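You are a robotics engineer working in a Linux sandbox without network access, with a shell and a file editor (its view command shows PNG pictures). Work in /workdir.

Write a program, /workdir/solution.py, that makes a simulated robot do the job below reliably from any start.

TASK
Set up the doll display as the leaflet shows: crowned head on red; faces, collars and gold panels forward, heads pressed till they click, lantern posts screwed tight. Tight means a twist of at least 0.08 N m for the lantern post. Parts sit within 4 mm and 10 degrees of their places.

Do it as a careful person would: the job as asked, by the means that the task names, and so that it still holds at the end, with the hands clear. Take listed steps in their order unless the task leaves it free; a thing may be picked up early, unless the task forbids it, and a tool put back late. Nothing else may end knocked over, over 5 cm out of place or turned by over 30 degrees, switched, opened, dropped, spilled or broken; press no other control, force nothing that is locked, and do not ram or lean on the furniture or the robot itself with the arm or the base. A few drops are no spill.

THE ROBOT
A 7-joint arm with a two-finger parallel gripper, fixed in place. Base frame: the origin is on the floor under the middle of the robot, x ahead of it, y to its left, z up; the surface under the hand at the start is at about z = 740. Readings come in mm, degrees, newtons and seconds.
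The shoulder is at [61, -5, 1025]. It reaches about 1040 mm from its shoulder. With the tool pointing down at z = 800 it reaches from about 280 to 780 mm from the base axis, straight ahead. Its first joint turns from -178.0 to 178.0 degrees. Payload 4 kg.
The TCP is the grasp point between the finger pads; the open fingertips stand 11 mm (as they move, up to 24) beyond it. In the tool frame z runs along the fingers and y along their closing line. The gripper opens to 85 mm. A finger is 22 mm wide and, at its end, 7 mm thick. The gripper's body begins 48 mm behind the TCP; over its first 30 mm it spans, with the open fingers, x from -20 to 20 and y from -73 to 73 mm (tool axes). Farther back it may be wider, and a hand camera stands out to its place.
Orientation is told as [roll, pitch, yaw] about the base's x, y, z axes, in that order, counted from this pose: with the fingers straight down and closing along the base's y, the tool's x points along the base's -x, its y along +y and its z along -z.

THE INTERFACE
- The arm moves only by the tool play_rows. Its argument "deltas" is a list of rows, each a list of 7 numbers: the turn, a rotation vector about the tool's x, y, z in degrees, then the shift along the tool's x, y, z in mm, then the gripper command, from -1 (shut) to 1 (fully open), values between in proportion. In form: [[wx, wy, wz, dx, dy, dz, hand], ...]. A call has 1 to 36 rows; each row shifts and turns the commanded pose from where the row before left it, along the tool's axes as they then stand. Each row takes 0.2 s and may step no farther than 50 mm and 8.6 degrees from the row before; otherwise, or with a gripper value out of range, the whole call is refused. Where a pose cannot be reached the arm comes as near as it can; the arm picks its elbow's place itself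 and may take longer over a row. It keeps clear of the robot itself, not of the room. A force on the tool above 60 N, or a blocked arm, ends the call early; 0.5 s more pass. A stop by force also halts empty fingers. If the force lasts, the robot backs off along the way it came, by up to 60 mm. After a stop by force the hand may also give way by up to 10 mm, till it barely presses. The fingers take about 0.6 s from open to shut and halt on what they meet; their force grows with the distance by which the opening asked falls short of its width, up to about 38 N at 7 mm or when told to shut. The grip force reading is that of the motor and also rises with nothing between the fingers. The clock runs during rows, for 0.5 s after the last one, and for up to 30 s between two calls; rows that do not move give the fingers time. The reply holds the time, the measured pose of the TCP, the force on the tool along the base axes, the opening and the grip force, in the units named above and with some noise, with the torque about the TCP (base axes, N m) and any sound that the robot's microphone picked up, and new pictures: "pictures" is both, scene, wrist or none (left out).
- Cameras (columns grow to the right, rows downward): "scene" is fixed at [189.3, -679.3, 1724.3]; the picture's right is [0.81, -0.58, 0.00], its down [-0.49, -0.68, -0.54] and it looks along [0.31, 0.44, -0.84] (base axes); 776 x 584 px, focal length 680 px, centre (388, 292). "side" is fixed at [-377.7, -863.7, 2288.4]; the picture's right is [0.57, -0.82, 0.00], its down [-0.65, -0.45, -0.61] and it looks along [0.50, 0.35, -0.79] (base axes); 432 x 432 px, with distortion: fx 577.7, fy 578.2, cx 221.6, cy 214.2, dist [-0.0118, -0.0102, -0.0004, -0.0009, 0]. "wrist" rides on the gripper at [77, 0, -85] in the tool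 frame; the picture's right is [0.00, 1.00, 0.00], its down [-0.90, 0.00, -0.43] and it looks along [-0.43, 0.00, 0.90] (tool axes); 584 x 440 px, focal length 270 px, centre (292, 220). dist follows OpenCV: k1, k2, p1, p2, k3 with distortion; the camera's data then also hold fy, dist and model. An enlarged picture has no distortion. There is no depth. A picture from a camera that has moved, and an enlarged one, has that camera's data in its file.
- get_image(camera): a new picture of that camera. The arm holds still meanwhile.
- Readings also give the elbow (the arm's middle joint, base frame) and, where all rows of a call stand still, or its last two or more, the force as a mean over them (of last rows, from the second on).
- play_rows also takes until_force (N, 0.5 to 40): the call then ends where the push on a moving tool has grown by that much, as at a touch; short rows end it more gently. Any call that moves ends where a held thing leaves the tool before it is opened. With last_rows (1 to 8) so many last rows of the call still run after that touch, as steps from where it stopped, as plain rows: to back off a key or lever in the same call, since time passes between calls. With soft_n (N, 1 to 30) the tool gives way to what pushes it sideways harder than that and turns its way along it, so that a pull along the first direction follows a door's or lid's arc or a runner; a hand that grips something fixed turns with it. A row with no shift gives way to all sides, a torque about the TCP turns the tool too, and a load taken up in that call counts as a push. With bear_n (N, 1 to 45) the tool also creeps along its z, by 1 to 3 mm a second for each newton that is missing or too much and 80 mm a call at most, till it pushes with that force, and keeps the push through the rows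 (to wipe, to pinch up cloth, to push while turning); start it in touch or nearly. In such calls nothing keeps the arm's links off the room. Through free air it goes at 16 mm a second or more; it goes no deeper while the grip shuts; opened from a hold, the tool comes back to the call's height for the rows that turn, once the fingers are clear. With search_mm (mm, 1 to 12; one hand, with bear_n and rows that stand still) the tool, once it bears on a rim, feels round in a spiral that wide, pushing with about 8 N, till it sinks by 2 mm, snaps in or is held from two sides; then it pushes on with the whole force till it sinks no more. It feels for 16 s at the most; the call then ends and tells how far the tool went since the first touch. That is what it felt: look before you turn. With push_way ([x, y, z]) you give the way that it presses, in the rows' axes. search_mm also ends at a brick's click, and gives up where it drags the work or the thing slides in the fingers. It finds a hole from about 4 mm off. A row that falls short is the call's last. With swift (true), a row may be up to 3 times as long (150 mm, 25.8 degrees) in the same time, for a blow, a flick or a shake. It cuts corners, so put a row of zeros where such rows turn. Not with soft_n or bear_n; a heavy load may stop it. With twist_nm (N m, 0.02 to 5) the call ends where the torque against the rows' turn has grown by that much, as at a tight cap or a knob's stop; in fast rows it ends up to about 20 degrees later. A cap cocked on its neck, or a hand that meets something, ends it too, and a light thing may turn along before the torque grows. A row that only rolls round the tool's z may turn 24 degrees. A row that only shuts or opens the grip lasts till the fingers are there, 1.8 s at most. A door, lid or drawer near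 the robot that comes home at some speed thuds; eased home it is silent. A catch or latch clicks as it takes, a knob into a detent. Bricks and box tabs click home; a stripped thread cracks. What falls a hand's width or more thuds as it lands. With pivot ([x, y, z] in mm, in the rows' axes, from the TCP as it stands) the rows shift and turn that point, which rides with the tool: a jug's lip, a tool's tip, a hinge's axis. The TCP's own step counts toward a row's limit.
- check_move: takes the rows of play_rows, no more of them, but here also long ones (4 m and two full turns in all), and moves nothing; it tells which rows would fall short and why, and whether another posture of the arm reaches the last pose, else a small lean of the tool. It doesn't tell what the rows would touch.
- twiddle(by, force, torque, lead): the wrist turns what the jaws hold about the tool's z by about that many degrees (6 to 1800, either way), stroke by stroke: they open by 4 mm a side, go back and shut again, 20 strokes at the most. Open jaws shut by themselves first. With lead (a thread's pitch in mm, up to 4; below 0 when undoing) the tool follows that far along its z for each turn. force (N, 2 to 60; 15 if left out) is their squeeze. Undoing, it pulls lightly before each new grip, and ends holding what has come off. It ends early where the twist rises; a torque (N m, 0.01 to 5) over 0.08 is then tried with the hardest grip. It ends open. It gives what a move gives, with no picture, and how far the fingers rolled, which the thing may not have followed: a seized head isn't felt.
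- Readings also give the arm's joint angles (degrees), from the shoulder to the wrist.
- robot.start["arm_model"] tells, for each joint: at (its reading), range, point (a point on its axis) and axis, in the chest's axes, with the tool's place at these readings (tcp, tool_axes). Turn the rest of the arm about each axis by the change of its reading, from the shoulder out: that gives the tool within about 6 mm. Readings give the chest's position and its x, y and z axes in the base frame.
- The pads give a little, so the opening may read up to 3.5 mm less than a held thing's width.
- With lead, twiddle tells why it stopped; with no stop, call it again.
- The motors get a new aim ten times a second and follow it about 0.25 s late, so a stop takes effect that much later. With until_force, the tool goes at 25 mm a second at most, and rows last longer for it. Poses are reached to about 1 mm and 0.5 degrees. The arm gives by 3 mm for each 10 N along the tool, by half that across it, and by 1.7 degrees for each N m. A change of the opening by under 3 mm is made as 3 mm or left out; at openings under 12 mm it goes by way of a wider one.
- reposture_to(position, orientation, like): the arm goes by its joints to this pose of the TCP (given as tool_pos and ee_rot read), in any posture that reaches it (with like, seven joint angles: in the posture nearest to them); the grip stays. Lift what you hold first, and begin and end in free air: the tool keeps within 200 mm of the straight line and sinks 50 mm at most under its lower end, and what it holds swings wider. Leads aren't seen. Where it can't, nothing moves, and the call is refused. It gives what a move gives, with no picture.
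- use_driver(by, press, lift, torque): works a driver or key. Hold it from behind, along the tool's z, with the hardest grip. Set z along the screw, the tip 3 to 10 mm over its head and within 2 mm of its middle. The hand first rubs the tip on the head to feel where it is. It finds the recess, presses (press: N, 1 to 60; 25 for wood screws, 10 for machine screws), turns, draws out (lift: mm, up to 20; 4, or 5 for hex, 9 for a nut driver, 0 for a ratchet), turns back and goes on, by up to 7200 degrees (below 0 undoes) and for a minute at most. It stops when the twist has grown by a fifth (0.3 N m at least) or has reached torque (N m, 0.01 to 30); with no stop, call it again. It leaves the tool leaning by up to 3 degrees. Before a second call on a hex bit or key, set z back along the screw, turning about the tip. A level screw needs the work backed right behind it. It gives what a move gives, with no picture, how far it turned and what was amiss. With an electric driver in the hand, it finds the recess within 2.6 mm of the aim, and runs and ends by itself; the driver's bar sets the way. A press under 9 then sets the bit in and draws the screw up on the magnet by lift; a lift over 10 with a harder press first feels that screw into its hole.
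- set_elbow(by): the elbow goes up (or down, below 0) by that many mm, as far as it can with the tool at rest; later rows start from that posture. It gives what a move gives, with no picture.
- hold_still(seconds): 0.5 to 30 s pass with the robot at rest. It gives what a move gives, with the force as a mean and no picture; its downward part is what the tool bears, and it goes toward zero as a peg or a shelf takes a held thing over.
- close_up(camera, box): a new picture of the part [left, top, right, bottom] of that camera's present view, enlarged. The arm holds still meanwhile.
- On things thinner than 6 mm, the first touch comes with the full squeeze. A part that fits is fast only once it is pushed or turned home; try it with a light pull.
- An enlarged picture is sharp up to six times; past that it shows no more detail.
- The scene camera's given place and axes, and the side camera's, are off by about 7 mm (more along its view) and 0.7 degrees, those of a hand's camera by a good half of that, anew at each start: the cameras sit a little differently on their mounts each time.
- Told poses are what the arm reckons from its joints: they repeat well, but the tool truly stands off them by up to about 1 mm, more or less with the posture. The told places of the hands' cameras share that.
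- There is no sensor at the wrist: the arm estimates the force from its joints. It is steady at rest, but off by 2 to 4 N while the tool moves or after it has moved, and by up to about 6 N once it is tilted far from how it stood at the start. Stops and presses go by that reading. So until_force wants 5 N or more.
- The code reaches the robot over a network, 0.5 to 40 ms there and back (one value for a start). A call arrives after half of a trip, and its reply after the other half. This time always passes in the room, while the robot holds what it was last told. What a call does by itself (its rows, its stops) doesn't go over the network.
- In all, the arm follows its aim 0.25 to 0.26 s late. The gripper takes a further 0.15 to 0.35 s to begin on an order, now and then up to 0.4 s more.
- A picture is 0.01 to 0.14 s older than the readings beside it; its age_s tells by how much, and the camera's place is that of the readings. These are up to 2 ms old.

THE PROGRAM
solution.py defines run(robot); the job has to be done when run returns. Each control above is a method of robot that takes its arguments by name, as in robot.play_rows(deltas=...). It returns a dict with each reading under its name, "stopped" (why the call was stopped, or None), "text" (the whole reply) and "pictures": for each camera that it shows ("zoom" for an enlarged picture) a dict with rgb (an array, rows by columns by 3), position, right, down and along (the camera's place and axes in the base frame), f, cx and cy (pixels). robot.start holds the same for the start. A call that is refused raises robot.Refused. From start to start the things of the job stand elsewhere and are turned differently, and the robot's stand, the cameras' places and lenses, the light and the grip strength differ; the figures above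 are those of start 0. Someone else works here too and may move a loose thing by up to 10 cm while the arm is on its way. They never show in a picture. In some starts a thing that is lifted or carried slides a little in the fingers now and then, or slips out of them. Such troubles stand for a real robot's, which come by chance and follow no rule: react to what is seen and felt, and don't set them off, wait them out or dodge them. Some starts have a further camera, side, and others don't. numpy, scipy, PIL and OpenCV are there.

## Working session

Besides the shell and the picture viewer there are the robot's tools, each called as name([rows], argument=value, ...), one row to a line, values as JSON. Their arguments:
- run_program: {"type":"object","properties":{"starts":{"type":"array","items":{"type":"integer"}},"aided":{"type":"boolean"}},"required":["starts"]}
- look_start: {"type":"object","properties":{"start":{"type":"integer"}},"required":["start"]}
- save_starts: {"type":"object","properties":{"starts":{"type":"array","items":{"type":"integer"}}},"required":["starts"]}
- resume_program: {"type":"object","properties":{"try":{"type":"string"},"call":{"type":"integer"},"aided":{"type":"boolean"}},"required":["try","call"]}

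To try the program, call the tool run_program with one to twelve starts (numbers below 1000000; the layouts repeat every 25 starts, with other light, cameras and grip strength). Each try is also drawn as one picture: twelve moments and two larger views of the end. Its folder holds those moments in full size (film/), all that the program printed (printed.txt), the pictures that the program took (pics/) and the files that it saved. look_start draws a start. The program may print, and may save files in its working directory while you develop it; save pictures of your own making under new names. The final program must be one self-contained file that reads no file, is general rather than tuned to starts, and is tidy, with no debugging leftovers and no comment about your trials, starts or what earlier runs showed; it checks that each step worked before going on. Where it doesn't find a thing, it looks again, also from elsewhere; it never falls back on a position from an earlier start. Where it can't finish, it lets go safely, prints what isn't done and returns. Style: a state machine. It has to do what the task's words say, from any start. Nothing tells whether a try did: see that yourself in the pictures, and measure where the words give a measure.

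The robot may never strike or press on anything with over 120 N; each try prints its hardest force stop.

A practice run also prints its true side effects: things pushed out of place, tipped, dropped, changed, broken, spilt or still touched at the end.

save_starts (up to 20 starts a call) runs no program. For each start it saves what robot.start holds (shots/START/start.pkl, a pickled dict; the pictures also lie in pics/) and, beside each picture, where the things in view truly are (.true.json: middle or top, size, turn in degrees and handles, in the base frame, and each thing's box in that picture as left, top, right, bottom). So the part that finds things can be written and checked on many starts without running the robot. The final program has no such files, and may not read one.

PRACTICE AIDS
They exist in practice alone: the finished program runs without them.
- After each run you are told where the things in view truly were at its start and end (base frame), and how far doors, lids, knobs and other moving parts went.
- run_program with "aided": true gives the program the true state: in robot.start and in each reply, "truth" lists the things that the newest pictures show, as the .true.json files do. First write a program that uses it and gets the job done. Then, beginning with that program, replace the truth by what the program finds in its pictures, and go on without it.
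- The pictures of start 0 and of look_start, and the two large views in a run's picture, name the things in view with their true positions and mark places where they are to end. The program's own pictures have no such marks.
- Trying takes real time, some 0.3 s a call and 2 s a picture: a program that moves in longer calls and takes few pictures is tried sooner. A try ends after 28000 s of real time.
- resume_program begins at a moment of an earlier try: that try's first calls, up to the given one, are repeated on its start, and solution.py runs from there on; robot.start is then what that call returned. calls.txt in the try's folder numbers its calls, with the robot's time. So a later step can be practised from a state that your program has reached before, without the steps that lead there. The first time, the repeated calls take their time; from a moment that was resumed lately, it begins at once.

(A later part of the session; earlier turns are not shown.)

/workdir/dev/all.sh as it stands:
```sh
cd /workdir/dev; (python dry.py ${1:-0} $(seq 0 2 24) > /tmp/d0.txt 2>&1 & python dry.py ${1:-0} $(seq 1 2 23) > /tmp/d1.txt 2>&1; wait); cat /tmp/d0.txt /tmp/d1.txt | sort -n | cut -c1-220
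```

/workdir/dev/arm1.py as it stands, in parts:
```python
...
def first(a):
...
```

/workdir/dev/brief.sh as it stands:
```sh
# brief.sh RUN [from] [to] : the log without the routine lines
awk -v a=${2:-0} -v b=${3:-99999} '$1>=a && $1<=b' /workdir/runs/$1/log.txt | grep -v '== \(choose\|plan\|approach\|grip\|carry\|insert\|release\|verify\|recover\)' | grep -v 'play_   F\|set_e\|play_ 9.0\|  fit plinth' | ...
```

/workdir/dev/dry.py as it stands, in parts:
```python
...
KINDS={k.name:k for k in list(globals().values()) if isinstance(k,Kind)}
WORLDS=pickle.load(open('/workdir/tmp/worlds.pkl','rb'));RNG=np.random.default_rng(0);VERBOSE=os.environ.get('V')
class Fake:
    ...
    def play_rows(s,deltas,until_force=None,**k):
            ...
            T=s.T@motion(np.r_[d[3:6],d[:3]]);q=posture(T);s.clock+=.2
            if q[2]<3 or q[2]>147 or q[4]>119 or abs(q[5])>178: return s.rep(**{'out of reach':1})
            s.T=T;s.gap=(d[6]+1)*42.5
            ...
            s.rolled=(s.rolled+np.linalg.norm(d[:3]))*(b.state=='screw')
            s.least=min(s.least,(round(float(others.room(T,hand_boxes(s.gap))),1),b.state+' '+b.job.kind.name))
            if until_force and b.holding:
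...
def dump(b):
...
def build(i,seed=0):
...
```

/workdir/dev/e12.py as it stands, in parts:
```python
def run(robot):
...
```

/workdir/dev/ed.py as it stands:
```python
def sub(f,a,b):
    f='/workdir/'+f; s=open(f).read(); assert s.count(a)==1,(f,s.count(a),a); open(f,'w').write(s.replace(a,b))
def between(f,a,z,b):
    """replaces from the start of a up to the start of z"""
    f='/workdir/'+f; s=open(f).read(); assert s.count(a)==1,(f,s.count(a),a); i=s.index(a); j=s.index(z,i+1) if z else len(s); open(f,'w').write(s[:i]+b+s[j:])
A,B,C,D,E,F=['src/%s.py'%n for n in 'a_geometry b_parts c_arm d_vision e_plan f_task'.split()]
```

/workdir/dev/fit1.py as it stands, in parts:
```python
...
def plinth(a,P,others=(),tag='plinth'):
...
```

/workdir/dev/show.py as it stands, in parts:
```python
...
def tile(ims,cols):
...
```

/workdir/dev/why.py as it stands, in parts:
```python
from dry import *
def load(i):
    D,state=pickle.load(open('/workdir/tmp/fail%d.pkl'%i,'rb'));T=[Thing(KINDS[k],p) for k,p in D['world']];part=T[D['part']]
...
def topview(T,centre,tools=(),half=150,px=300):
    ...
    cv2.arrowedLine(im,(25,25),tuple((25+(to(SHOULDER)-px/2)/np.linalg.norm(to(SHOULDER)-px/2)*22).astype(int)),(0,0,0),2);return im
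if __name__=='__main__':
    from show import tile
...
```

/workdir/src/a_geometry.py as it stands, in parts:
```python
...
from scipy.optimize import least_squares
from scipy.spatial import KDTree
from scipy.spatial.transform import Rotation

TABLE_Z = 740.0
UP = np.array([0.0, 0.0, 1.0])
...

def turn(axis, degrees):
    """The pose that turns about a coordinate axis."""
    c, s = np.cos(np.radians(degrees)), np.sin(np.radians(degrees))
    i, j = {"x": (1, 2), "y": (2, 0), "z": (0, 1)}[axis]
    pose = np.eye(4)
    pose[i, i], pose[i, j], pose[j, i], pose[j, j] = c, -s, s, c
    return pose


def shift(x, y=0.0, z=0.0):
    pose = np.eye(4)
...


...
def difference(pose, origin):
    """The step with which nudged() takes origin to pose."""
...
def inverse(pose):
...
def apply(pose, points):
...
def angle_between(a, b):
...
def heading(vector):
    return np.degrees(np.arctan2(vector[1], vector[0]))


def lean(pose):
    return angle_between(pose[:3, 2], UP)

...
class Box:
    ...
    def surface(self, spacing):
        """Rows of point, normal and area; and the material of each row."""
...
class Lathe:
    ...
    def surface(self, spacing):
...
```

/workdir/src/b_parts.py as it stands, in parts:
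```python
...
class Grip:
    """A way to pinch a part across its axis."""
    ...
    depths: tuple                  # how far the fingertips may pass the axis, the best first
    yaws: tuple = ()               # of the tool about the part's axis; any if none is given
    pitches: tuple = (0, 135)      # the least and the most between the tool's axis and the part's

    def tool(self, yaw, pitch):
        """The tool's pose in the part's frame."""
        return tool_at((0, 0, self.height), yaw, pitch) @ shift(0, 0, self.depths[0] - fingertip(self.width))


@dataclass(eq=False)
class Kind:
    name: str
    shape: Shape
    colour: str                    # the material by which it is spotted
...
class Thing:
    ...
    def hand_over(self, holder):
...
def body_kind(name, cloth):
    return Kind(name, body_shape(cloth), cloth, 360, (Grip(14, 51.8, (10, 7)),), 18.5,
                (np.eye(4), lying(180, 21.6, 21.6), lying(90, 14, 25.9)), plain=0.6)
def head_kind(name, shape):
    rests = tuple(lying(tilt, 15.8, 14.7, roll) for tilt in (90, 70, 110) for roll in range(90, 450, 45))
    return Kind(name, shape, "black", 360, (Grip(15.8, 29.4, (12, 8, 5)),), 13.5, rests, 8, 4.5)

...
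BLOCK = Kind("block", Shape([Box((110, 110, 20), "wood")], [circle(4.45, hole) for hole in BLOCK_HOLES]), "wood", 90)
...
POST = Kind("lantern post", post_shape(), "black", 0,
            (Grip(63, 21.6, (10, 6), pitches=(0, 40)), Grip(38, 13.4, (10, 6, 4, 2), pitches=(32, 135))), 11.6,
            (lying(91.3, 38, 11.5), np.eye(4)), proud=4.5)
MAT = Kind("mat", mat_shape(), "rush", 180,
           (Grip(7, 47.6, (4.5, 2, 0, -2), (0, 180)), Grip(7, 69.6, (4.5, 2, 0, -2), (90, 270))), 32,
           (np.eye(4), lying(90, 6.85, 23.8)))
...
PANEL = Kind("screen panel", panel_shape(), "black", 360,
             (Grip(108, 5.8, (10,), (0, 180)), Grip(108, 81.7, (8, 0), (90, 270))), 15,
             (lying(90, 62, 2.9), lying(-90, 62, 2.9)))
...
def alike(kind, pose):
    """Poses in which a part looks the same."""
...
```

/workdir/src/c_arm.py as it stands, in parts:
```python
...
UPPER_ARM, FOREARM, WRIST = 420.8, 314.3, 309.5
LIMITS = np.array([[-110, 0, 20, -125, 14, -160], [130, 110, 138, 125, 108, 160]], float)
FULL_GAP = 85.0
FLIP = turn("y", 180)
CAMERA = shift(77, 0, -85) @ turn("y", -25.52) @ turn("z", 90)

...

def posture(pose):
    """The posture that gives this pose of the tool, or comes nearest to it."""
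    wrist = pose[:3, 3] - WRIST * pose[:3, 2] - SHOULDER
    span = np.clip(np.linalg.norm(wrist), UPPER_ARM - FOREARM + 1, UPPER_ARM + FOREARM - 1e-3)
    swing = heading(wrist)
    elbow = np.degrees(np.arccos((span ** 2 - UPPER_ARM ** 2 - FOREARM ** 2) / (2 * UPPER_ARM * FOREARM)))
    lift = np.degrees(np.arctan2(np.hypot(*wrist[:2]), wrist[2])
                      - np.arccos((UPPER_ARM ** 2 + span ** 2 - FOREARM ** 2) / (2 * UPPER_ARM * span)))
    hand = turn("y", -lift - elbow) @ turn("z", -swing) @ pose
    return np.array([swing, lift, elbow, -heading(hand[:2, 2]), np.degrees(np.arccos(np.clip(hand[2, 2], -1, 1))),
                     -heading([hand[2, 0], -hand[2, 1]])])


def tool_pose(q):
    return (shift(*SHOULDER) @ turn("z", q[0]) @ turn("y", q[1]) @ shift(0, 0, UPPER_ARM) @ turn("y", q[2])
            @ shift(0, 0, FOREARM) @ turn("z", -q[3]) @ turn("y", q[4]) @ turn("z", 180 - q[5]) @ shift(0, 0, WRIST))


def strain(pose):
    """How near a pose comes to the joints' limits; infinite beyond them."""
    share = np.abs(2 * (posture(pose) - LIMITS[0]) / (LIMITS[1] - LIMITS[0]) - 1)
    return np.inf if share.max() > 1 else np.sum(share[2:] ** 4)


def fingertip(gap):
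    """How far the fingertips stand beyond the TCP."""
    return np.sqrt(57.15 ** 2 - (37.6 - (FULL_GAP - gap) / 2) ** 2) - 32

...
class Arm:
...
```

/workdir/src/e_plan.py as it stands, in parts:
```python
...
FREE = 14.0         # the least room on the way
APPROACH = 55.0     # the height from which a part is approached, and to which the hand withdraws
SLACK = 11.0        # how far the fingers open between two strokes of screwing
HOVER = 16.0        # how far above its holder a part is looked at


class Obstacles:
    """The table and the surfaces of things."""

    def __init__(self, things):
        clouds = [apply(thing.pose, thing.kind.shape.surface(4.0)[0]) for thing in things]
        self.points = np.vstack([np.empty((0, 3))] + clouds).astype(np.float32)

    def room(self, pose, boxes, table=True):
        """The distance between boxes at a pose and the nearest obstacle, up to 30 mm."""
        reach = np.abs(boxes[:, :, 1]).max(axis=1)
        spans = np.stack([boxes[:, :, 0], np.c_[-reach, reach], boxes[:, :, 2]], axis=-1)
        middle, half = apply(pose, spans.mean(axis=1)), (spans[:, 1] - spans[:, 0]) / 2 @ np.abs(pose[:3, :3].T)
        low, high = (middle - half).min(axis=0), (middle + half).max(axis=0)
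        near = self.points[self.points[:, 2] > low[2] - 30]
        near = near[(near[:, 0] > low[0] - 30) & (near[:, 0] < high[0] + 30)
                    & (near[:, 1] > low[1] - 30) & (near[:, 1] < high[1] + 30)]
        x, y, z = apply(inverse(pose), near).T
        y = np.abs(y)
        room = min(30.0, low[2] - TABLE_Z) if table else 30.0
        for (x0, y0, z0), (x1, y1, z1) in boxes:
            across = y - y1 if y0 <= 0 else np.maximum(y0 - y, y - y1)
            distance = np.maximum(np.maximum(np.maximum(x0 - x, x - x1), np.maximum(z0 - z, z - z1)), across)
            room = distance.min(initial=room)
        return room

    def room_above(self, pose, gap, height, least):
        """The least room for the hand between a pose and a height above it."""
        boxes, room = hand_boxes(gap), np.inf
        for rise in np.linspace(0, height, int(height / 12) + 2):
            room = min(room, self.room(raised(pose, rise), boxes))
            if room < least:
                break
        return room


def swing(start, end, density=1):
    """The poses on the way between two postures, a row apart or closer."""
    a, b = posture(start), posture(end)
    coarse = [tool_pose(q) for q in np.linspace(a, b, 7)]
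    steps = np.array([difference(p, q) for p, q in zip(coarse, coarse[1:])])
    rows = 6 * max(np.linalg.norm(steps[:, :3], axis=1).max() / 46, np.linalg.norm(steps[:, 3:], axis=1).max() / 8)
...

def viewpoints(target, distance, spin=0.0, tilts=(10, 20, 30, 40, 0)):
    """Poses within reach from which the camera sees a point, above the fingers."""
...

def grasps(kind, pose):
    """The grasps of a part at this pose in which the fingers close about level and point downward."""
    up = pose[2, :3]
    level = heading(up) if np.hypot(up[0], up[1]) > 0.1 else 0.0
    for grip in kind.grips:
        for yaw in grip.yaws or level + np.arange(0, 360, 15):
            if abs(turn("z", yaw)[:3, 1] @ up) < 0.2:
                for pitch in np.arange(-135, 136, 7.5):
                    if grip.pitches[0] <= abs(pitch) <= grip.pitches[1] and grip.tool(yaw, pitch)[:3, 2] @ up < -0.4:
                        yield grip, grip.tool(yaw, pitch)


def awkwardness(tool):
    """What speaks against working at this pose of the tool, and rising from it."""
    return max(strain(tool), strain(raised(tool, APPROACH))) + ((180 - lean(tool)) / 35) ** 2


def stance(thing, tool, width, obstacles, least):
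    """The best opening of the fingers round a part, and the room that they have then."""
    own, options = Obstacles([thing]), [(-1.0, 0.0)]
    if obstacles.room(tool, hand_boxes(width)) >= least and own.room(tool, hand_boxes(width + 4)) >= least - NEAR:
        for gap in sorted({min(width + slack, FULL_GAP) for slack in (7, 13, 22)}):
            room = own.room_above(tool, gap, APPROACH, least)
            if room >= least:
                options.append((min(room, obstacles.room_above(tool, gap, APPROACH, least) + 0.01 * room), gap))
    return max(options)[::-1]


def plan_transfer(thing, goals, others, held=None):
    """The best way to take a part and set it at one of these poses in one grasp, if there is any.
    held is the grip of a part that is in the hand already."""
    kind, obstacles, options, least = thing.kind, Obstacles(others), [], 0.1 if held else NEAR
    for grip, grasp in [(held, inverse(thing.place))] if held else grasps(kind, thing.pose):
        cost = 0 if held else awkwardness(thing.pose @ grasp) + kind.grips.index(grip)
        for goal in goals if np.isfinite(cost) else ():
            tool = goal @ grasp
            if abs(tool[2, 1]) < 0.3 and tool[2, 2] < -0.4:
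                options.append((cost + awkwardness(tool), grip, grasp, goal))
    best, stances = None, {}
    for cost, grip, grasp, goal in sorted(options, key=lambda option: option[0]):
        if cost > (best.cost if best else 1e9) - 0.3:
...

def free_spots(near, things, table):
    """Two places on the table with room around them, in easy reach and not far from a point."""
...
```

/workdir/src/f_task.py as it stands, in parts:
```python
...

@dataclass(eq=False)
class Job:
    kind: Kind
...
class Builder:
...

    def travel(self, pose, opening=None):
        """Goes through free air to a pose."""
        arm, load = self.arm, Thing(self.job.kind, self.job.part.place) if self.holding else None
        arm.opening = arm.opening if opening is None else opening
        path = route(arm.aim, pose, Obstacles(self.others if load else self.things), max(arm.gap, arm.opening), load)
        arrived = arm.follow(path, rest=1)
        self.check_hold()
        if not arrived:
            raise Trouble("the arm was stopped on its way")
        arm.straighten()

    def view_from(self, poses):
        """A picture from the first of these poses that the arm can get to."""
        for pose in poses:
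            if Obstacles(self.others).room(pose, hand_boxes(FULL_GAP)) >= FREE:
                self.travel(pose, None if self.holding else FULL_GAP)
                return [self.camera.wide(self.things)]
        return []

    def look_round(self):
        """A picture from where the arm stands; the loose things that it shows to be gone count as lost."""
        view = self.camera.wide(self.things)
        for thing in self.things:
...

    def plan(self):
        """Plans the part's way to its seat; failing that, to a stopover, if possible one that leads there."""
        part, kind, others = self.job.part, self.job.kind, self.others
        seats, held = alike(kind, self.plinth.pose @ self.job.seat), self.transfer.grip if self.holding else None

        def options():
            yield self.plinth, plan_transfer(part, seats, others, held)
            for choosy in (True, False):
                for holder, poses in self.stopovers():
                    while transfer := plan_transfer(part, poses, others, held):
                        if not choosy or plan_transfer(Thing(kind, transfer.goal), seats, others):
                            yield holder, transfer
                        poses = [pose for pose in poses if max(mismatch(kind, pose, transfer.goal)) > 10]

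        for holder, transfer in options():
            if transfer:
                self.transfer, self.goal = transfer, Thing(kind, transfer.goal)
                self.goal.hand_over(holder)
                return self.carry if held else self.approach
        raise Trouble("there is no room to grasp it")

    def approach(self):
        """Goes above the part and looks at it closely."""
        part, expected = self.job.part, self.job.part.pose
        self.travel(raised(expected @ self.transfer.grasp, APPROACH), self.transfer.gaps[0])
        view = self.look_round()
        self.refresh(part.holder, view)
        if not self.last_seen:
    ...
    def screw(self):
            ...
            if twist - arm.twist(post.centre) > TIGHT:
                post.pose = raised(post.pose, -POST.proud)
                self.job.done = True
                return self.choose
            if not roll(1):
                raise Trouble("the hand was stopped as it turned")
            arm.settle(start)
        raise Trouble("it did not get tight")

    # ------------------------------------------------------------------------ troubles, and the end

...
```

```bash
cd /workdir && ls runs/024_start3/film && python -c "
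import cv2,glob
f=sorted(glob.glob('runs/024_start3/film/*'));im=cv2.imread(f[9]);print(f[9],im.shape);cv2.imwrite('/tmp/s.png',cv2.resize(im,None,fx=.8,fy=.8,interpolation=cv2.INTER_AREA))"
```

```text
00_0s.png
01_14s.png
02_24s.png
03_35s.png
04_47s.png
05_60s.png
06_65s.png
07_75s.png
08_86s.png
09_97s.png
10_108s.png
11_120s.png
runs/024_start3/film/09_97s.png (400, 640, 3)
```

View /tmp/s.png

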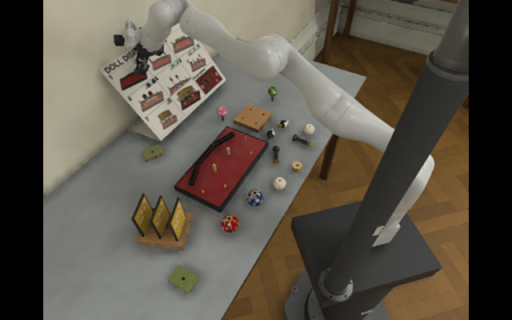

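```bash
cd /workdir && cp -r src /workdir/tmp/src_v23 && python - <<'E'
import sys;sys.path.insert(0,'dev')
from ed import *
between(A,'def turn(axis, degrees):','def shift(','''def turn(axis, degrees):
    """The pose that turns about a coordinate axis; or the poses of many such turns."""
    c, s = np.cos(np.radians(degrees)), np.sin(np.radians(degrees))
    i, j = {"x": (1, 2), "y": (2, 0), "z": (0, 1)}[axis]
    pose = np.eye(4) + np.zeros(np.shape(c) + (1, 1))
    pose[..., i, i], pose[..., i, j], pose[..., j, i], pose[..., j, j] = c, -s, s, c
    return pose


''')
sub(A,'''    return np.degrees(np.arctan2(vector[1], vector[0]))''','''    return np.degrees(np.arctan2(*np.asarray(vector).T[1::-1])).T''')
sub(A,'''    return angle_between(pose[:3, 2], UP)''','''    return angle_between(pose[..., :3, 2], UP)''')
sub(C,'[[-110, 0, 20, -125, 14, -160], [130, 110, 138, 125, 108, 160]]','[[-110, 0, 11, -125, 14, -172], [130, 110, 138, 125, 110, 172]]')
between(C,'def posture(pose):','def fingertip(','''def posture(pose):
    """The posture that gives this pose of the tool, or comes nearest to it; or those of many poses."""
    wrist = pose[..., :3, 3] - WRIST * pose[..., :3, 2] - SHOULDER
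    span = np.clip(np.linalg.norm(wrist, axis=-1), UPPER_ARM - FOREARM + 1, UPPER_ARM + FOREARM - 1e-3)
    swing = heading(wrist)
    elbow = np.degrees(np.arccos((span ** 2 - UPPER_ARM ** 2 - FOREARM ** 2) / (2 * UPPER_ARM * FOREARM)))
    lift = np.degrees(np.arctan2(np.hypot(wrist[..., 0], wrist[..., 1]), wrist[..., 2])
                      - np.arccos((UPPER_ARM ** 2 + span ** 2 - FOREARM ** 2) / (2 * UPPER_ARM * span)))
    hand = turn("y", -lift - elbow) @ turn("z", -swing) @ pose
    return np.stack([swing, lift, elbow, -heading(hand[..., 2]), lean(hand), -heading(hand[..., 2, :2] * [1, -1])], axis=-1)


def forearm_pose(q):
    return shift(*SHOULDER) @ turn("z", q[0]) @ turn("y", q[1]) @ shift(0, 0, UPPER_ARM) @ turn("y", q[2]) @ shift(0, 0, FOREARM)


def tool_pose(q):
    return forearm_pose(q) @ turn("z", -q[3]) @ turn("y", q[4]) @ turn("z", 180 - q[5]) @ shift(0, 0, WRIST)


def strain(pose):
    """How near a pose comes to the joints' limits; infinite beyond them."""
    share = np.abs(2 * (posture(pose) - LIMITS[0]) / (LIMITS[1] - LIMITS[0]) - 1)
    return np.where(share.max(axis=-1) > 1, np.inf, np.sum(share[..., 2:] ** 4 + 1.5 * share[..., 2:] ** 16, axis=-1))


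''')
sub(C,'FULL_GAP = 85.0\n','FULL_GAP = 85.0\nFOREARM_BOX = np.array([[(-48, 0, -FOREARM), (48, 48, 0)]])\n')

between(B,'    yaws: tuple = ()  ','@dataclass(eq=False)\nclass Kind','''    yaws: tuple = ()               # of the tool about the part's axis; any if none is given
    pitches: tuple = (0, 135)      # the least and the most between the tool's axis and the part's
    cants: tuple = (0,)            # of the closing line, out of the plane across the part's axis
    cost: float = 0

    def tool(self, yaw, pitch, cant=0):
        """The tool's pose in the part's frame."""
        depth = shift(0, 0, self.depths[0] - fingertip(self.width))
        return shift(0, 0, self.height) @ turn("z", yaw) @ turn("x", cant) @ turn("y", pitch) @ FLIP @ depth


''')
sub(B,'(Grip(14, 51.8, (10, 7)),)','(Grip(14, 51.8, (10, 7, 4)),)')
sub(B,'(Grip(15.8, 29.4, (12, 8, 5)),)','(Grip(15.8, 29.4, (12, 8, 5, 3), cants=(0, 15, -15, 30, -30)),)')
sub(B,'''(Grip(63, 21.6, (10, 6), pitches=(0, 40)), Grip(38, 13.4, (10, 6, 4, 2), pitches=(32, 135))), 11.6,''',
'''(Grip(63, 21.6, (10, 6), pitches=(0, 40)), Grip(3.75, 24.7, (9, 6, 3), pitches=(75, 105), cost=4),
             *[Grip(height, 13.4, (10, 6, 4, 2), pitches=(32, 135), cost=cost) for height, cost in ((27, 2), (46, 2), (38, 1))]), 11.6,''')
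sub(B,'Grip(7, 69.6, (4.5, 2, 0, -2), (90, 270))','Grip(7, 69.6, (4.5, 2, 0, -2), (90, 270), cost=1)')
sub(B,'Grip(108, 81.7, (8, 0), (90, 270))','Grip(108, 81.7, (8, 0), (90, 270), cost=2)')

between(E,'class Obstacles:','def viewpoints(','''class Obstacles:
    """The table and the surfaces of things."""

    def __init__(self, things):
        clouds = [apply(thing.pose, thing.kind.shape.surface(4.0)[0]) for thing in things]
        points = np.vstack([np.empty((0, 3))] + clouds).astype(np.float32)
        self.points = points[np.argsort(points[:, 2])]
        self.x, self.y, self.z = self.points.T.copy()

    def room(self, pose, boxes):
        """The distance between boxes at a pose and the nearest obstacle, up to AMPLE."""
        low, high = extent(pose, boxes) + [[-AMPLE], [AMPLE]]
        level = slice(np.searchsorted(self.z, np.float32(low[2])), None)
        x, y = self.x[level], self.y[level]
        x, y, z = apply(inverse(pose), self.points[level][(x > low[0]) & (x < high[0]) & (y > low[1]) & (y < high[1])]).T
        y, room = np.abs(y), AMPLE + min(0, low[2] - TABLE_Z)
        for (x0, y0, z0), (x1, y1, z1) in boxes if len(x) else ():
            across = y - y1 if y0 <= 0 else np.maximum(y0 - y, y - y1)
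            distance = np.maximum(np.maximum(np.maximum(x0 - x, x - x1), np.maximum(z0 - z, z - z1)), across)
            room = distance.min(initial=room)
        return room

    def arm_room(self, pose, gap):
        """The room for the hand and, if it is low, for the forearm."""
        room = self.room(pose, hand_boxes(gap))
        return room if lean(pose) > 145 or room < 0 else min(room, self.room(forearm_pose(posture(pose)), FOREARM_BOX))

    def room_above(self, pose, gap, least):
        """The least room for the hand as it rises from a pose."""
        boxes, room = hand_boxes(gap), np.inf
        for rise in np.linspace(0, APPROACH, 6):
            room = min(room, self.room(raised(pose, rise), boxes))
            if room < least:
                break
        return room


def extent(pose, boxes):
    """The low and the high corner of the space that boxes at a pose take up."""
    spans = boxes.copy()
    spans[:, 0, 1] = -boxes[:, 1, 1]
    middle, half = apply(pose, spans.mean(axis=1)), (spans[:, 1] - spans[:, 0]) / 2 @ np.abs(pose[:3, :3].T)
    return np.array([(middle - half).min(axis=0), (middle + half).max(axis=0)])


class Roadmap:
    """Finds free ways for the hand, with these fingers' gap and this load: a part with its pose in the tool's frame."""

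    def __init__(self, obstacles, gap, load=None):
        self.obstacles, self.gap, self.load = obstacles, gap, load
        self.postures, self.rooms, self.places, self.legs = [], [], [], {}

    def room(self, pose):
        room = self.obstacles.arm_room(pose, self.gap)
        return min(room, self.obstacles.room(pose @ self.load.pose, self.load.kind.shape.bounds[None])) if self.load else room

    def add(self, pose, least):
        """Makes a pose a stop of the map, if it is in reach and has so much room."""
        room = self.room(pose)
        if least is not None and (room < least or np.isinf(strain(pose))):
            return False
        self.postures.append(posture(pose))
        self.rooms.append(room)
        self.places.append([*pose[:2, 3], extent(pose, hand_boxes(self.gap))[0, 2] - TABLE_Z])
        return True

    def leg(self, first, second):
        """The poses from one stop to another, a row apart and closer where there is little room, with the least room.
        The room may fall short of FREE only near a stop where it does."""
        a, b = self.postures[first], self.postures[second]
        coarse = [tool_pose(q) for q in np.linspace(a, b, 5)]
        steps = np.array([difference(p, q) for p, q in zip(coarse, coarse[1:])])
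        length = 4.2 * np.linalg.norm(steps.reshape(-1, 2, 3) * [[1], [5.7]], axis=-1).max() + 1e-6
        poses, gone, rooms = [], 0.0, [self.rooms[first]]
        while gone < length:
            stride = np.clip(4 + 1.2 * rooms[-1], 8, 46)
            gone += (length - gone) / np.ceil((length - gone) / stride) + 1e-9
            poses.append(tool_pose(a + (b - a) * gone / length))
            rooms.append(self.room(poses[-1]))
            if rooms[-1] < min(FREE, self.rooms[first] - 1 + gone / 15, self.rooms[second] - 1 + (length - gone) / 15):
                return None, 0
        return poses, min(rooms)

    def shortest(self, first, last):
        """The best way through the stops, whose legs are checked only as they come up. Low and tight legs count longer."""
        places = np.array(self.places)
        aside, lowness = cdist(places[:, :2], places[:, :2]), np.maximum(CRUISE - places[:, 2], 0) / 20
        lengths = cdist(self.postures * SWAY, self.postures * SWAY) + 5 + np.maximum(aside - 15, 0) * np.add.outer(lowness, lowness)

        def charge(pair):
            poses, room = self.legs[pair]
            lengths[pair] = lengths[pair] + (aside[pair] + 1) * max(FREE - room, 0) if poses else np.inf

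        for pair in self.legs:
            charge(pair)
        for _ in range(150):
            before, stops = dijkstra(lengths, indices=first, return_predecessors=True)[1], [last]
            if before[last] < 0:
                break
            while stops[0] != first:
                stops.insert(0, before[stops[0]])
            fresh = [pair for pair in zip(stops, stops[1:]) if pair not in self.legs]
            if not fresh:
                return [pose for pair in zip(stops, stops[1:]) for pose in self.legs[pair][0]]
            for pair in fresh:
                self.legs[pair] = self.leg(*pair)
                charge(pair)
        return None

    def route(self, start, end):
        """Tries with stops straight above both ends and with the arm drawn in; then adds stops at random."""
        for pose in (start, end):
            self.add(pose, None)
        for pose, room in zip((start, end), self.rooms):
            for height in (15, 35, 60, 90, 130, 180):
                if not self.add(raised(pose, height), min(room - 1, NEAR)):
                    break
            q = self.postures[-1] if height > 15 else posture(pose)
            for share in (0.15, 0.4, 1.0):
                self.add(tool_pose(q + share * (np.array([q[0], 10, 80, 0, 90, q[5]]) - q)), FREE)
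        for _ in range(12):
            if path := self.shortest(0, 1):
                return path
            for _ in range(30):
                near = RANDOM.integers(len(self.postures)) if RANDOM.random() < 0.6 else RANDOM.integers(2)
                pose = tool_pose(self.postures[near] + RANDOM.normal(size=6) / SWAY * RANDOM.choice([15, 40, 100]))
                if lean(pose) > 105:
                    self.add(pose, min(FREE, self.rooms[near] + 2))
        raise Trouble("there is no free way")


''')
sub(E,'APPROACH = 55.0 ','''AMPLE = 35.0        # the room beyond which more makes no difference
CRUISE = 80.0       # the height above the table at which the fingers clear any loose part
APPROACH = 55.0 ''')
sub(E,'''is looked at
''','''is looked at
SWAY = np.array([10, 10, 7, 4, 5, 1.4])        # about how many mm the hand moves for a degree of each joint
''')
sub(A,'from scipy.spatial import KDTree\n','from scipy.sparse.csgraph import dijkstra\nfrom scipy.spatial import KDTree\nfrom scipy.spatial.distance import cdist\n')
between(E,'def grasps(kind, pose):','def free_spots(','''def grasps(kind, pose):
    """The ways to grasp a part at this pose: their grips, the tool's poses in the part's frame, and their costs."""
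    up, grips, tools, costs = pose[2, :3], [], [], []
    level = heading(up) if np.hypot(up[0], up[1]) > 0.1 else 0.0
    for grip in kind.grips:
        pitches = [pitch for pitch in np.arange(-135, 136, 7.5) if grip.pitches[0] <= abs(pitch) <= grip.pitches[1]]
        yaw, pitch, cant = np.reshape(np.meshgrid(grip.yaws or level + np.arange(0, 360, 7.5), pitches, grip.cants), (3, -1))
        grips += [grip] * len(yaw)
        tools.append(grip.tool(yaw, pitch, cant))
        costs.append(grip.cost + np.abs(cant) / 15)
    return np.array(grips), np.vstack(tools), np.concatenate(costs)


def awkwardness(tools):
    """What speaks against working at these poses of the tool, and rising from them."""
    tilt, roll = 180 - lean(tools), np.abs(tools[..., 2, 1])
    cost = np.maximum(strain(tools), strain(raised(tools, APPROACH))) + (tilt / 35) ** 2 + 4 * roll
    return np.where((tilt < 66) & (roll < 0.55), cost, np.inf)


def stance(thing, tool, width, obstacles, least):
    """The best opening of the fingers round a part, and the room that they have then."""
    options, room = [(-np.inf, 0.0)], obstacles.arm_room(tool, width)
    if room >= least:
        own = Obstacles([thing])
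        for gap in sorted({min(width + slack, FULL_GAP) for slack in (7, 13, 22)}):
            within = own.room_above(tool, gap, least)
            if within >= least:
                options.append((min(room, within, obstacles.room_above(tool, gap, least) + 0.01 * within), gap))
    return max(options)[::-1]


def transfers(thing, goals, others, held=None, least=NEAR):
    """The ways to take a part and set it at one of these poses in one grasp, the best first.
    held is the grip of a part that is in the hand already."""
    kind, obstacles, goals, stances, found = thing.kind, Obstacles(others), np.array(goals), {}, []
    if held:
        grips, tools, costs = np.array([held]), inverse(thing.place)[None], np.zeros(1)
    else:
        grips, tools, costs = grasps(kind, thing.pose)
        costs = costs + awkwardness(thing.pose @ tools)
        grips, tools, costs = (column[np.isfinite(costs)] for column in (grips, tools, costs))
    costs = costs[:, None] + awkwardness(goals @ tools[:, None])

    def stance_at(pose, grasp, width):
        key = width, (pose @ grasp + 0.001).round(1).tobytes()
        if key not in stances:
            stances[key] = stance(Thing(kind, pose), pose @ grasp, width, obstacles, least)
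        return stances[key]

    blocked = np.zeros(len(grips), bool)
    for k, n in zip(*np.unravel_index(np.argsort(costs, axis=None)[:np.isfinite(costs).sum()], costs.shape)):
        while found and found[-1].cost < costs[k, n] + 0.5:
            yield found.pop()
        grip, usable = grips[k], False
        for rank, depth in enumerate(() if blocked[k] else grip.depths[:1 if held else None]):
            grasp = tools[k] @ shift(0, 0, depth - grip.depths[0])
            before = (0, AMPLE) if held else stance_at(thing.pose, grasp, grip.width)
            usable |= before[1] >= least
            if before[1] >= least and (after := stance_at(goals[n], grasp, grip.width))[1] >= least:
                cost = costs[k, n] + 0.3 * rank + sum(2 / max(room, 0.5) - 0.18 for _, room in (before, after))
                found.append(Transfer(grip, grasp, goals[n], (before[0] or after[0], after[0]), cost))
                found.sort(key=lambda transfer: -transfer.cost)
        blocked[k] = not usable
    yield from reversed(found)


''')
E
grep -n "plan_transfer\|route(\|swing(\|room(" src/f_task.py src/e_plan.py | grep -v "def "
```

```text
src/f_task.py:86:        path = route(arm.aim, pose, Obstacles(self.others if load else self.things), max(arm.gap, arm.opening), load)
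src/f_task.py:96:            if Obstacles(self.others).room(pose, hand_boxes(FULL_GAP)) >= FREE:
src/f_task.py:203:            yield self.plinth, plan_transfer(part, seats, others, held)
src/f_task.py:206:                    while transfer := plan_transfer(part, poses, others, held):
src/f_task.py:207:                        if not choosy or plan_transfer(Thing(kind, transfer.goal), seats, others):
src/e_plan.py:39:        room = self.room(pose, hand_boxes(gap))
src/e_plan.py:40:        return room if lean(pose) > 145 or room < 0 else min(room, self.room(forearm_pose(posture(pose)), FOREARM_BOX))
src/e_plan.py:46:            room = min(room, self.room(raised(pose, rise), boxes))
src/e_plan.py:68:        room = self.obstacles.arm_room(pose, self.gap)
src/e_plan.py:69:        return min(room, self.obstacles.room(pose @ self.load.pose, self.load.kind.shape.bounds[None])) if self.load else room
src/e_plan.py:73:        room = self.room(pose)
src/e_plan.py:93:            rooms.append(self.room(poses[-1]))
src/e_plan.py:195:    options, room = [(-np.inf, 0.0)], obstacles.arm_room(tool, width)
src/e_plan.py:257:        free = [np.isfinite(strain(tool)) and obstacles.room(tool, boxes) > 5 for tool in tools] * 2
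```

```bash
cd /workdir && python - <<'E'
import sys;sys.path.insert(0,'dev')
from ed import *
between(F,'    def travel(self','    def look_round(','''    def travel(self, pose, opening=None):
        """Goes through free air to a pose; the fingers narrow as it sets out, or widen once it is there."""
        arm, load = self.arm, Thing(self.job.kind, self.job.part.place) if self.holding else None
        arm.opening = min(arm.opening, opening or FULL_GAP)
        gap = arm.gap if load else arm.opening
        arrived = arm.follow(Roadmap(Obstacles(self.others if load else self.things), gap, load).route(arm.aim, pose), rest=1)
        self.check_hold()
        if not arrived:
            raise Trouble("the arm was stopped on its way")
        if opening and opening > arm.opening:
            arm.set_fingers(opening)
        arm.straighten()

    def view_from(self, poses):
        """A picture from the first of these poses that the arm can get to."""
        for pose in poses:
            if Obstacles(self.others).arm_room(pose, FULL_GAP) >= FREE:
                self.travel(pose, None if self.holding else FULL_GAP)
                return [self.camera.wide(self.things)]
        return []

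''')
between(F,'    def plan(self):','    def approach(self):','''    def plan(self):
        """Plans the part's way to its seat; failing that, to a stopover, if possible one that leads there."""
        part, kind, others = self.job.part, self.job.kind, self.others
        seats, held = alike(kind, self.plinth.pose @ self.job.seat), self.transfer.grip if self.holding else None

        def options(least):
            yield self.plinth, next(transfers(part, seats, others, held, least), None)
            fallbacks = []
            for holder, poses in self.stopovers():
                for _ in range(6):
                    if not poses or not (transfer := next(transfers(part, poses, others, held, least), None)):
                        break
                    if next(transfers(Thing(kind, transfer.goal), seats, others), None):
                        yield holder, transfer
                    fallbacks += [(holder, transfer)] * (holder is None)
                    poses = [pose for pose in poses if max(mismatch(kind, pose, transfer.goal)) > 40]
            yield from fallbacks

        for least in (0.1,) if held else (NEAR, 0.1):
            for holder, transfer in options(least):
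                if transfer:
                    self.transfer, self.goal = transfer, Thing(kind, transfer.goal)
                    self.goal.hand_over(holder)
                    return self.carry if held else self.approach
        raise Trouble("there is no room to grasp it")

''')
sub(F,'''                post.pose = raised(post.pose, -POST.proud)
                self.job.done = True
                return self.choose
            if not roll(1):
                raise Trouble("the hand was stopped as it turned")
            arm.settle(start)
''','''                post.pose = raised(post.pose, -POST.proud)
                self.job.done = True
            if not roll(1):
                raise Trouble("the hand was stopped as it turned")
            if self.job.done:
                arm.go(raised(start, APPROACH), stride=20)
                return self.choose
            arm.settle(start)
''')
sub('dev/dry.py',"round(float(others.room(T,hand_boxes(s.gap))),1)","round(float(others.arm_room(T,s.gap)),1)")
sub('dev/dry.py',"abs(q[5])>178","abs(q[5])>180")
E
cat > dev/fixw.py <<'E'
from dry import *
for i,(w,table,tp) in WORLDS.items():
    T=[Thing(KINDS[k],p) for k,p in w]
    for t in T:
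        r=np.linalg.norm((t.centre-SHOULDER)[:2])
        if t.kind.grips and r>900:
            b=[o for o in T if o.kind is BLOCK][0];t.place=None;t.place=shift(*free_spots(b.centre,present(T),table)[0])@turn('z',37*i)@t.kind.rests[0];print(i,t.kind.name,r)
    WORLDS[i]=([(t.kind.name,t.pose) for t in T],table,tp)
pickle.dump(WORLDS,open('/workdir/tmp/worlds.pkl','wb'))
E
cd dev; python fixw.py; V=1 timeout 300 python dry.py 0 0
```

```text
10 crowned head 1177.811005309416
13 crowned head 1031.8050697543297
16 lantern post 1002.3420842478265
tub plinth [8, 7] cost 0.5 (56, 56)
tub plinth [8, 8] cost 0.6 (56, 56)
lantern post None [9, 9] cost 5.2 (31.7, 46.7)
lantern post plinth [39, 53] cost 6.6 (35.4, 35.4)
lantern post plinth [31, 60] cost 7.3 (35.4, 35.4)
mat plinth [7, 7] cost 1.7 (69.6, 60.6)
mat plinth [7, 8] cost 1.4 (69.6, 60.6)
blue body plinth [0, 0] cost 0.5 (73.8, 73.8)
red body plinth [0, 0] cost 0.6 (73.8, 73.8)
capped head plinth [48, 45] cost 5.4 (51.4, 51.4)
crowned head plinth [44, 45] cost 5.0 (42.4, 51.4)
lantern globe plinth [7, 8] cost 0.6 (64, 64)
lantern globe plinth [15, 15] cost 1.4 (64, 64)
green tree plinth [8, 8] cost 0.7 (62, 53)
pink tree plinth [7, 8] cost 0.3 (62, 62)
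screen panel plinth [0, 0] cost 0.1 (27.8, 27.8)
screen panel plinth [0, 0] cost 0.1 (27.8, 27.8)
screen panel plinth [0, 0] cost 0.1 (27.8, 27.8)
The display is set up.
0 ok sim 476 cpu 7 least 2.7 grip lantern post | park  post 91
```

```bash
cd /workdir && sed -i 's|+ (tilt / 35) \*\* 2 + 4 \* roll|+ tilt / 50 + (tilt / 40) ** 2 + 4 * roll|' src/e_plan.py && time bash dev/all.sh
```

```text
0 ok sim 476 cpu 7 least 2.8 screw lantern post | park  post 91
1 ok sim 445 cpu 4 least 1.3 press crowned head | 
2 ok sim 547 cpu 8 least 2.5 release green tree | park  head 90
3 ok sim 480 cpu 5 least 2.1 grip lantern post | 
4 FAIL sim 326 cpu 18 least 2.0 grip lantern post | park  post 91; !plan crowned head: there is no room to grasp it x10
5 ok sim 455 cpu 5 least 2.7 grip lantern post | 
6 ok sim 559 cpu 5 least 2.1 grip lantern post | park  post 91
7 ok sim 574 cpu 9 least 2.7 grip lantern post | park  post 91; park  head block x2
8 ok sim 471 cpu 5 least 1.1 press crowned head | 
9 ok sim 490 cpu 5 least 2.9 grip capped head | park  post 91; park  head block
10 ok sim 460 cpu 6 least 1.6 grip capped head | park  head 90
11 ok sim 503 cpu 9 least 2.4 insert lantern post | park  post 91; park  head 90
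12 ok sim 502 cpu 6 least 2.9 insert green tree | park  post 91; park  head 90
13 ok sim 455 cpu 5 least 1.4 grip lantern post | 
14 ok sim 598 cpu 6 least -0.3 insert mat | park mat 0; park  head block
15 ok sim 558 cpu 5 least 2.7 grip lantern post | 
16 ok sim 455 cpu 5 least 3.0 grip lantern post | park  head 90
17 ok sim 468 cpu 4 least 2.9 grip lantern post | 
18 ok sim 456 cpu 4 least 2.3 grip lantern post | 
19 ok sim 595 cpu 8 least 1.7 press capped head | park  post 91; park  head 90
20 ok sim 511 cpu 8 least 2.3 grip lantern post | park  post 91 x2
21 ok sim 571 cpu 6 least 2.1 grip capped head | park  post 91
22 ok sim 515 cpu 7 least 2.1 grip lantern post | park  post 91; park  head 90
23 ok sim 483 cpu 5 least 2.1 grip lantern post | park  post 91
24 ok sim 658 cpu 8 least 2.0 grip lantern post | park  head 90
real	1m39.833s
user	2m55.145s
sys	0m0.187s
```

```bash
cd /workdir; cp tmp/fail4.pkl /tmp/f4.pkl; (bash dev/all.sh 1; bash dev/all.sh 2; bash dev/all.sh 3) | grep 'FAIL\|!'
```

```text
4 FAIL sim 343 cpu 18 least 2.1 grip lantern post | park  post 91 x2; !plan crowned head: there is no room to grasp it x10
6 FAIL sim 348 cpu 13 least 2.2 insert mat | park mat 0; !plan blue body: there is no room to grasp it x10
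14 FAIL sim 336 cpu 6 least 3.8 insert lantern post | park  post 91 x2; !plan mat: there is no room to grasp it x10
4 FAIL sim 330 cpu 20 least 2.1 grip lantern post | park  post 91; !plan crowned head: there is no room to grasp it x10
6 FAIL sim 346 cpu 9 least 1.7 insert mat | !plan blue body: there is no room to grasp it x10
14 FAIL sim 302 cpu 4 least 2.2 grip lantern post | !plan mat: there is no room to grasp it x10
4 FAIL sim 276 cpu 11 least 3.2 grip lantern post | !plan red body: there is no room to grasp it x10
14 FAIL sim 309 cpu 2 least 2.2 grip lantern post | !plan mat: there is no room to grasp it x10
```

```bash
cd /workdir/dev && python - <<'E'
import re
s=open('why.py').read()
s=s[:s.index("if __name__")]+'''def best_rooms(part,pose,O):
    grips,tools,costs=grasps(part.kind,pose);ok=np.isfinite(awkwardness(pose@tools));out=[]
    for g,G in list(zip(grips[ok],tools[ok]))[::max(1,ok.sum()//400)]:
        for d in g.depths:
            T=pose@G@shift(0,0,d-g.depths[0]);gap,room=stance(Thing(part.kind,pose),T,g.width,O,-25);out.append((room,gap,d,T))
    return sorted(out,key=lambda o:-o[0])
if __name__=='__main__':
    from show import tile
    ims=[]
    for a in sys.argv[1:]:
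        seed,i=map(int,a.split(':'));b=build(i,seed);P=print;import dry;dry.print=lambda *a,**k:None;dry.MOST_TROUBLES=0;b.run()
        D,state,T,part,others=load(i);O=Obstacles(others);seat=T[0].pose@D['seat']
        if state=='plan':
            R=best_rooms(part,part.pose,O)
            print(a,part.kind.name,'r %.0f'%np.linalg.norm((part.centre-SHOULDER)[:2]),len(R),[(round(float(r),1),g,d,round(180-lean(t))) for r,g,d,t in R[:4]])
            ims.append(topview(T,part.centre,[(R[0][3],R[0][1])] if R else [],250))
        else:
            print(a,state,part.kind.name,'aim',D['aim'][:3,3],posture(D['aim']),'gap',D['gap'])
            ims.append(topview(T,D['aim'][:3,3],[(D['aim'],35)],250))
        cv2.putText(ims[-1],'%s %s'%(a,part.kind.name),(60,20),0,.5,(0,0,0),1,cv2.LINE_AA)
    cv2.imwrite('/tmp/s.png',tile(ims,4))
'''
open('why.py','w').write(s)
E
python why.py 0:4 1:6 2:6 1:14 2:14 3:14 3:4
```

```text
0:4 red body r 798 537 [(-3.8, 64.8, 10, 22), (-4.4, 64.8, 7, 22), (-4.6, 58.8, 4, 45), (-4.6, 58.8, 4, 52)]
1:6 blue body r 790 549 [(-3.1, 58.8, 4, 45), (-3.1, 58.8, 4, 45), (-3.7, 58.8, 4, 52), (-3.7, 58.8, 7, 45)]
2:6 blue body r 790 549 [(-3.1, 58.8, 4, 45), (-3.1, 58.8, 4, 45), (-3.7, 58.8, 4, 52), (-3.7, 58.8, 7, 45)]
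1:14 mat r 785 20 [(-15.2, 69.6, 4.5, 15), (-15.2, 69.6, 2, 15), (-15.2, 69.6, 0, 15), (-15.2, 69.6, -2, 15)]
2:14 mat r 793 96 [(-4.4, 54.6, 4.5, 15), (-4.4, 54.6, 4.5, 15), (-4.7, 54.6, 2, 15), (-4.7, 54.6, 2, 15)]
3:14 mat r 785 20 [(-15.2, 69.6, 4.5, 15), (-15.2, 69.6, 2, 15), (-15.2, 69.6, 0, 15), (-15.2, 69.6, -2, 15)]
3:4 red body r 798 537 [(-3.8, 64.8, 10, 22), (-4.4, 64.8, 7, 22), (-4.6, 58.8, 4, 45), (-4.6, 58.8, 4, 52)]
```

```bash
cd /workdir/dev && sed -i 's/dry.MOST_TROUBLES=0/dry.MOST_TROUBLES=3/' why.py && python why.py 0:4 1:6 2:6 1:14 2:14 3:14 3:4
```

```text
Still running in the background as job /tmp/bash_jobs.1000/86db428c9139 (pid 5681).
```

```bash
cat /tmp/bash_jobs.1000/86db428c9139/stdout; ps aux | grep why.py | head -3; P=$(pgrep -f "python why.py" | tail -1); kill -INT $P; sleep 2; tail -12 /tmp/bash_jobs.1000/86db428c9139/stderr
```

```text
agent     5702  0.0  0.0   4320  2600 ?        S    11:25   0:00 grep why.py
kill: usage: kill [-s sigspec | -n signum | -sigspec] pid | jobspec ... or kill -l [sigspec]
```

```bash
kill -INT 5684; sleep 2; cat /tmp/bash_jobs.1000/86db428c9139/stdout; tail -14 /tmp/bash_jobs.1000/86db428c9139/stderr; ps aux | grep why.py | head -3
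```

```text
0:4 crowned head r 646 2576 [(-4.2, 51.4, 3, 19), (-4.2, 51.4, 3, 19), (-4.2, 36.4, 3, 23), (-4.3, 36.4, 5, 20)]
1:6 blue body r 782 576 [(-8.4, 58.8, 4, 60), (-8.6, 58.8, 4, 52), (-8.8, 58.8, 7, 52), (-9.1, 64.8, 7, 60)]
2:6 blue body r 790 549 [(-3.1, 58.8, 4, 45), (-3.1, 58.8, 4, 45), (-3.7, 58.8, 4, 52), (-3.7, 58.8, 7, 45)]
1:14 mat r 768 88 [(-14.0, 69.6, -2, 60), (-14.1, 69.6, 0, 60), (-15.3, 69.6, 2, 60), (-15.6, 69.6, 4.5, 60)]
2:14 mat r 793 96 [(-4.4, 54.6, 4.5, 15), (-4.4, 54.6, 4.5, 15), (-4.7, 54.6, 2, 15), (-4.7, 54.6, 2, 15)]
3:14 mat r 785 20 [(-15.2, 69.6, 4.5, 15), (-15.2, 69.6, 2, 15), (-15.2, 69.6, 0, 15), (-15.2, 69.6, -2, 15)]
3:4 red body r 798 537 [(-3.8, 64.8, 10, 22), (-4.4, 64.8, 7, 22), (-4.6, 58.8, 4, 45), (-4.6, 58.8, 4, 52)]
Traceback (most recent call last):
  File "/workdir/dev/why.py", line 32, in <module>
    ims.append(topview(T,part.centre,[(R[0][3],R[0][1])] if R else [],250))
               ~~~~~~~^^^^^^^^^^^^^^^^^^^^^^^^^^^^^^^^^^^^^^^^^^^^^^^^^^^^
  File "/workdir/dev/why.py", line 11, in topview
    if 0<=q.min() and q.max()<px: cv2.circle(im,tuple(q),2,[int(c) for c in cv2.applyColorMap(np.uint8([[np.clip((p[2]-740)*2,0,255)]]),cv2.COLORMAP_TURBO)[0,0]],-1)
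                                                                            ~~~~~~~~~~~~~~~~~^^^^^^^^^^^^^^^^^^^^^^^^^^^^^^^^^^^^^^^^^^^^^^^^^^^^^^^^^^^^^^
KeyboardInterrupt
agent     5730  0.0  0.0   4320  2568 ?        S    11:26   0:00 grep why.py
```

```bash
cd /workdir/dev && python - <<'E'
s=open('why.py').read()
s=s.replace("[int(c) for c in cv2.applyColorMap(np.uint8([[np.clip((p[2]-740)*2,0,255)]]),cv2.COLORMAP_TURBO)[0,0]]","LUT[int(np.clip((p[2]-740)*2,0,255))]")
s=s.replace("def load(i):","LUT=cv2.applyColorMap(np.arange(256,dtype=np.uint8)[None],cv2.COLORMAP_TURBO)[0].tolist()\ndef load(i):")
open('why.py','w').write(s)
E
time timeout 400 python why.py 0:4 1:6 1:14 3:4 > /dev/null
```

```text
real	1m17.363s
user	1m16.685s
sys	0m0.136s
```

View /tmp/s.png

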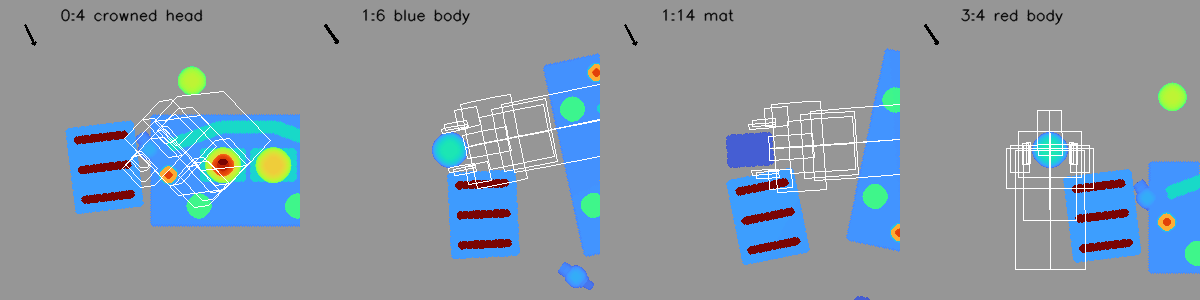

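```bash
cd /workdir && head -5 runs/023_start48/printed.txt; bash dev/brief.sh 023_start48 140 200 | head -30; cd dev; python show.py 023_start48 2 1.3 154 154r
```

```text
the mat has been moved
the mat has been moved
the mat has been moved
the mat has been moved
the mat has been moved
 141 239 7.0 [0.1 0.3 -0.4 0.1 0.3 0 ] F [-1.1, -1.4, 6.0] gap 14.0 
 143 243 plan plinth w 13.4 gaps (35.4, 35.4) cost 6.9 tilt 31 60 cpu 0.5
 146 247 best_fit lantern post q=0.65 [-2.1 0.3 0.1 0.2 0 0.7]
 147 247 pinpoint lantern post q=0.7 [-0.1 0 0.3 0.1 0 0 ]
 154 260 best_fit plinth q=0.56 [1.4 2.1 0 0 0 0 ]
 154 260 == search lantern post
 156 264 lost [] cpu 0.2 mount [2.9 -2.1 8.9 -0.2 0.2 -0.1]
 156 264 plan plinth w 13.4 gaps (35.4, 35.4) cost 3.1 tilt 10 60 cpu 0.0
 158 267 best_fit plinth q=0.54 [-0. 0.9 0 0 0 -0.1]
 158 267 == search lantern post
 160 271 lost [] cpu 0.4 mount [2.9 -2.1 8.9 -0.2 0.2 -0.1]
 160 271 plan plinth w 13.4 gaps (35.4, 35.4) cost 3.1 tilt 10 60 cpu 0.0
 162 275 best_fit plinth q=0.58 [-0.1 -0.7 0 0 0 0 ]
 162 275 == search lantern post
 164 279 lost [] cpu 0.3 mount [2.9 -2.1 8.9 -0.2 0.2 -0.1]
 164 279 plan plinth w 13.4 gaps (35.4, 35.4) cost 3.1 tilt 10 60 cpu 0.0
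 166 282 best_fit plinth q=0.6 [-0.2 0 0 0 0 0 ]
 166 282 == search lantern post
 168 286 lost [] cpu 0.3 mount [2.9 -2.1 8.9 -0.2 0.2 -0.1]
 168 286 plan plinth w 13.4 gaps (35.4, 35.4) cost 3.1 tilt 10 60 cpu 0.0
 170 290 best_fit plinth q=0.56 [-0.5 -0.2 0 0 0 0.2]
 170 290 == search lantern post
 172 294 lost [] cpu 0.3 mount [2.9 -2.1 8.9 -0.2 0.2 -0.1]
 172 294 plan plinth w 13.4 gaps (35.4, 35.4) cost 3.1 tilt 10 60 cpu 0.0
 174 298 best_fit plinth q=0.59 [0.2 0 0 0 0 0 ]
 174 298 == search lantern post
 176 302 lost [] cpu 0.3 mount [2.9 -2.1 8.9 -0.2 0.2 -0.1]
 176 302 plan plinth w 13.4 gaps (35.4, 35.4) cost 3.1 tilt 10 60 cpu 0.0
 178 305 best_fit plinth q=0.55 [0.6 0.6 0 0 0 0 ]
 178 305 == search lantern post
```

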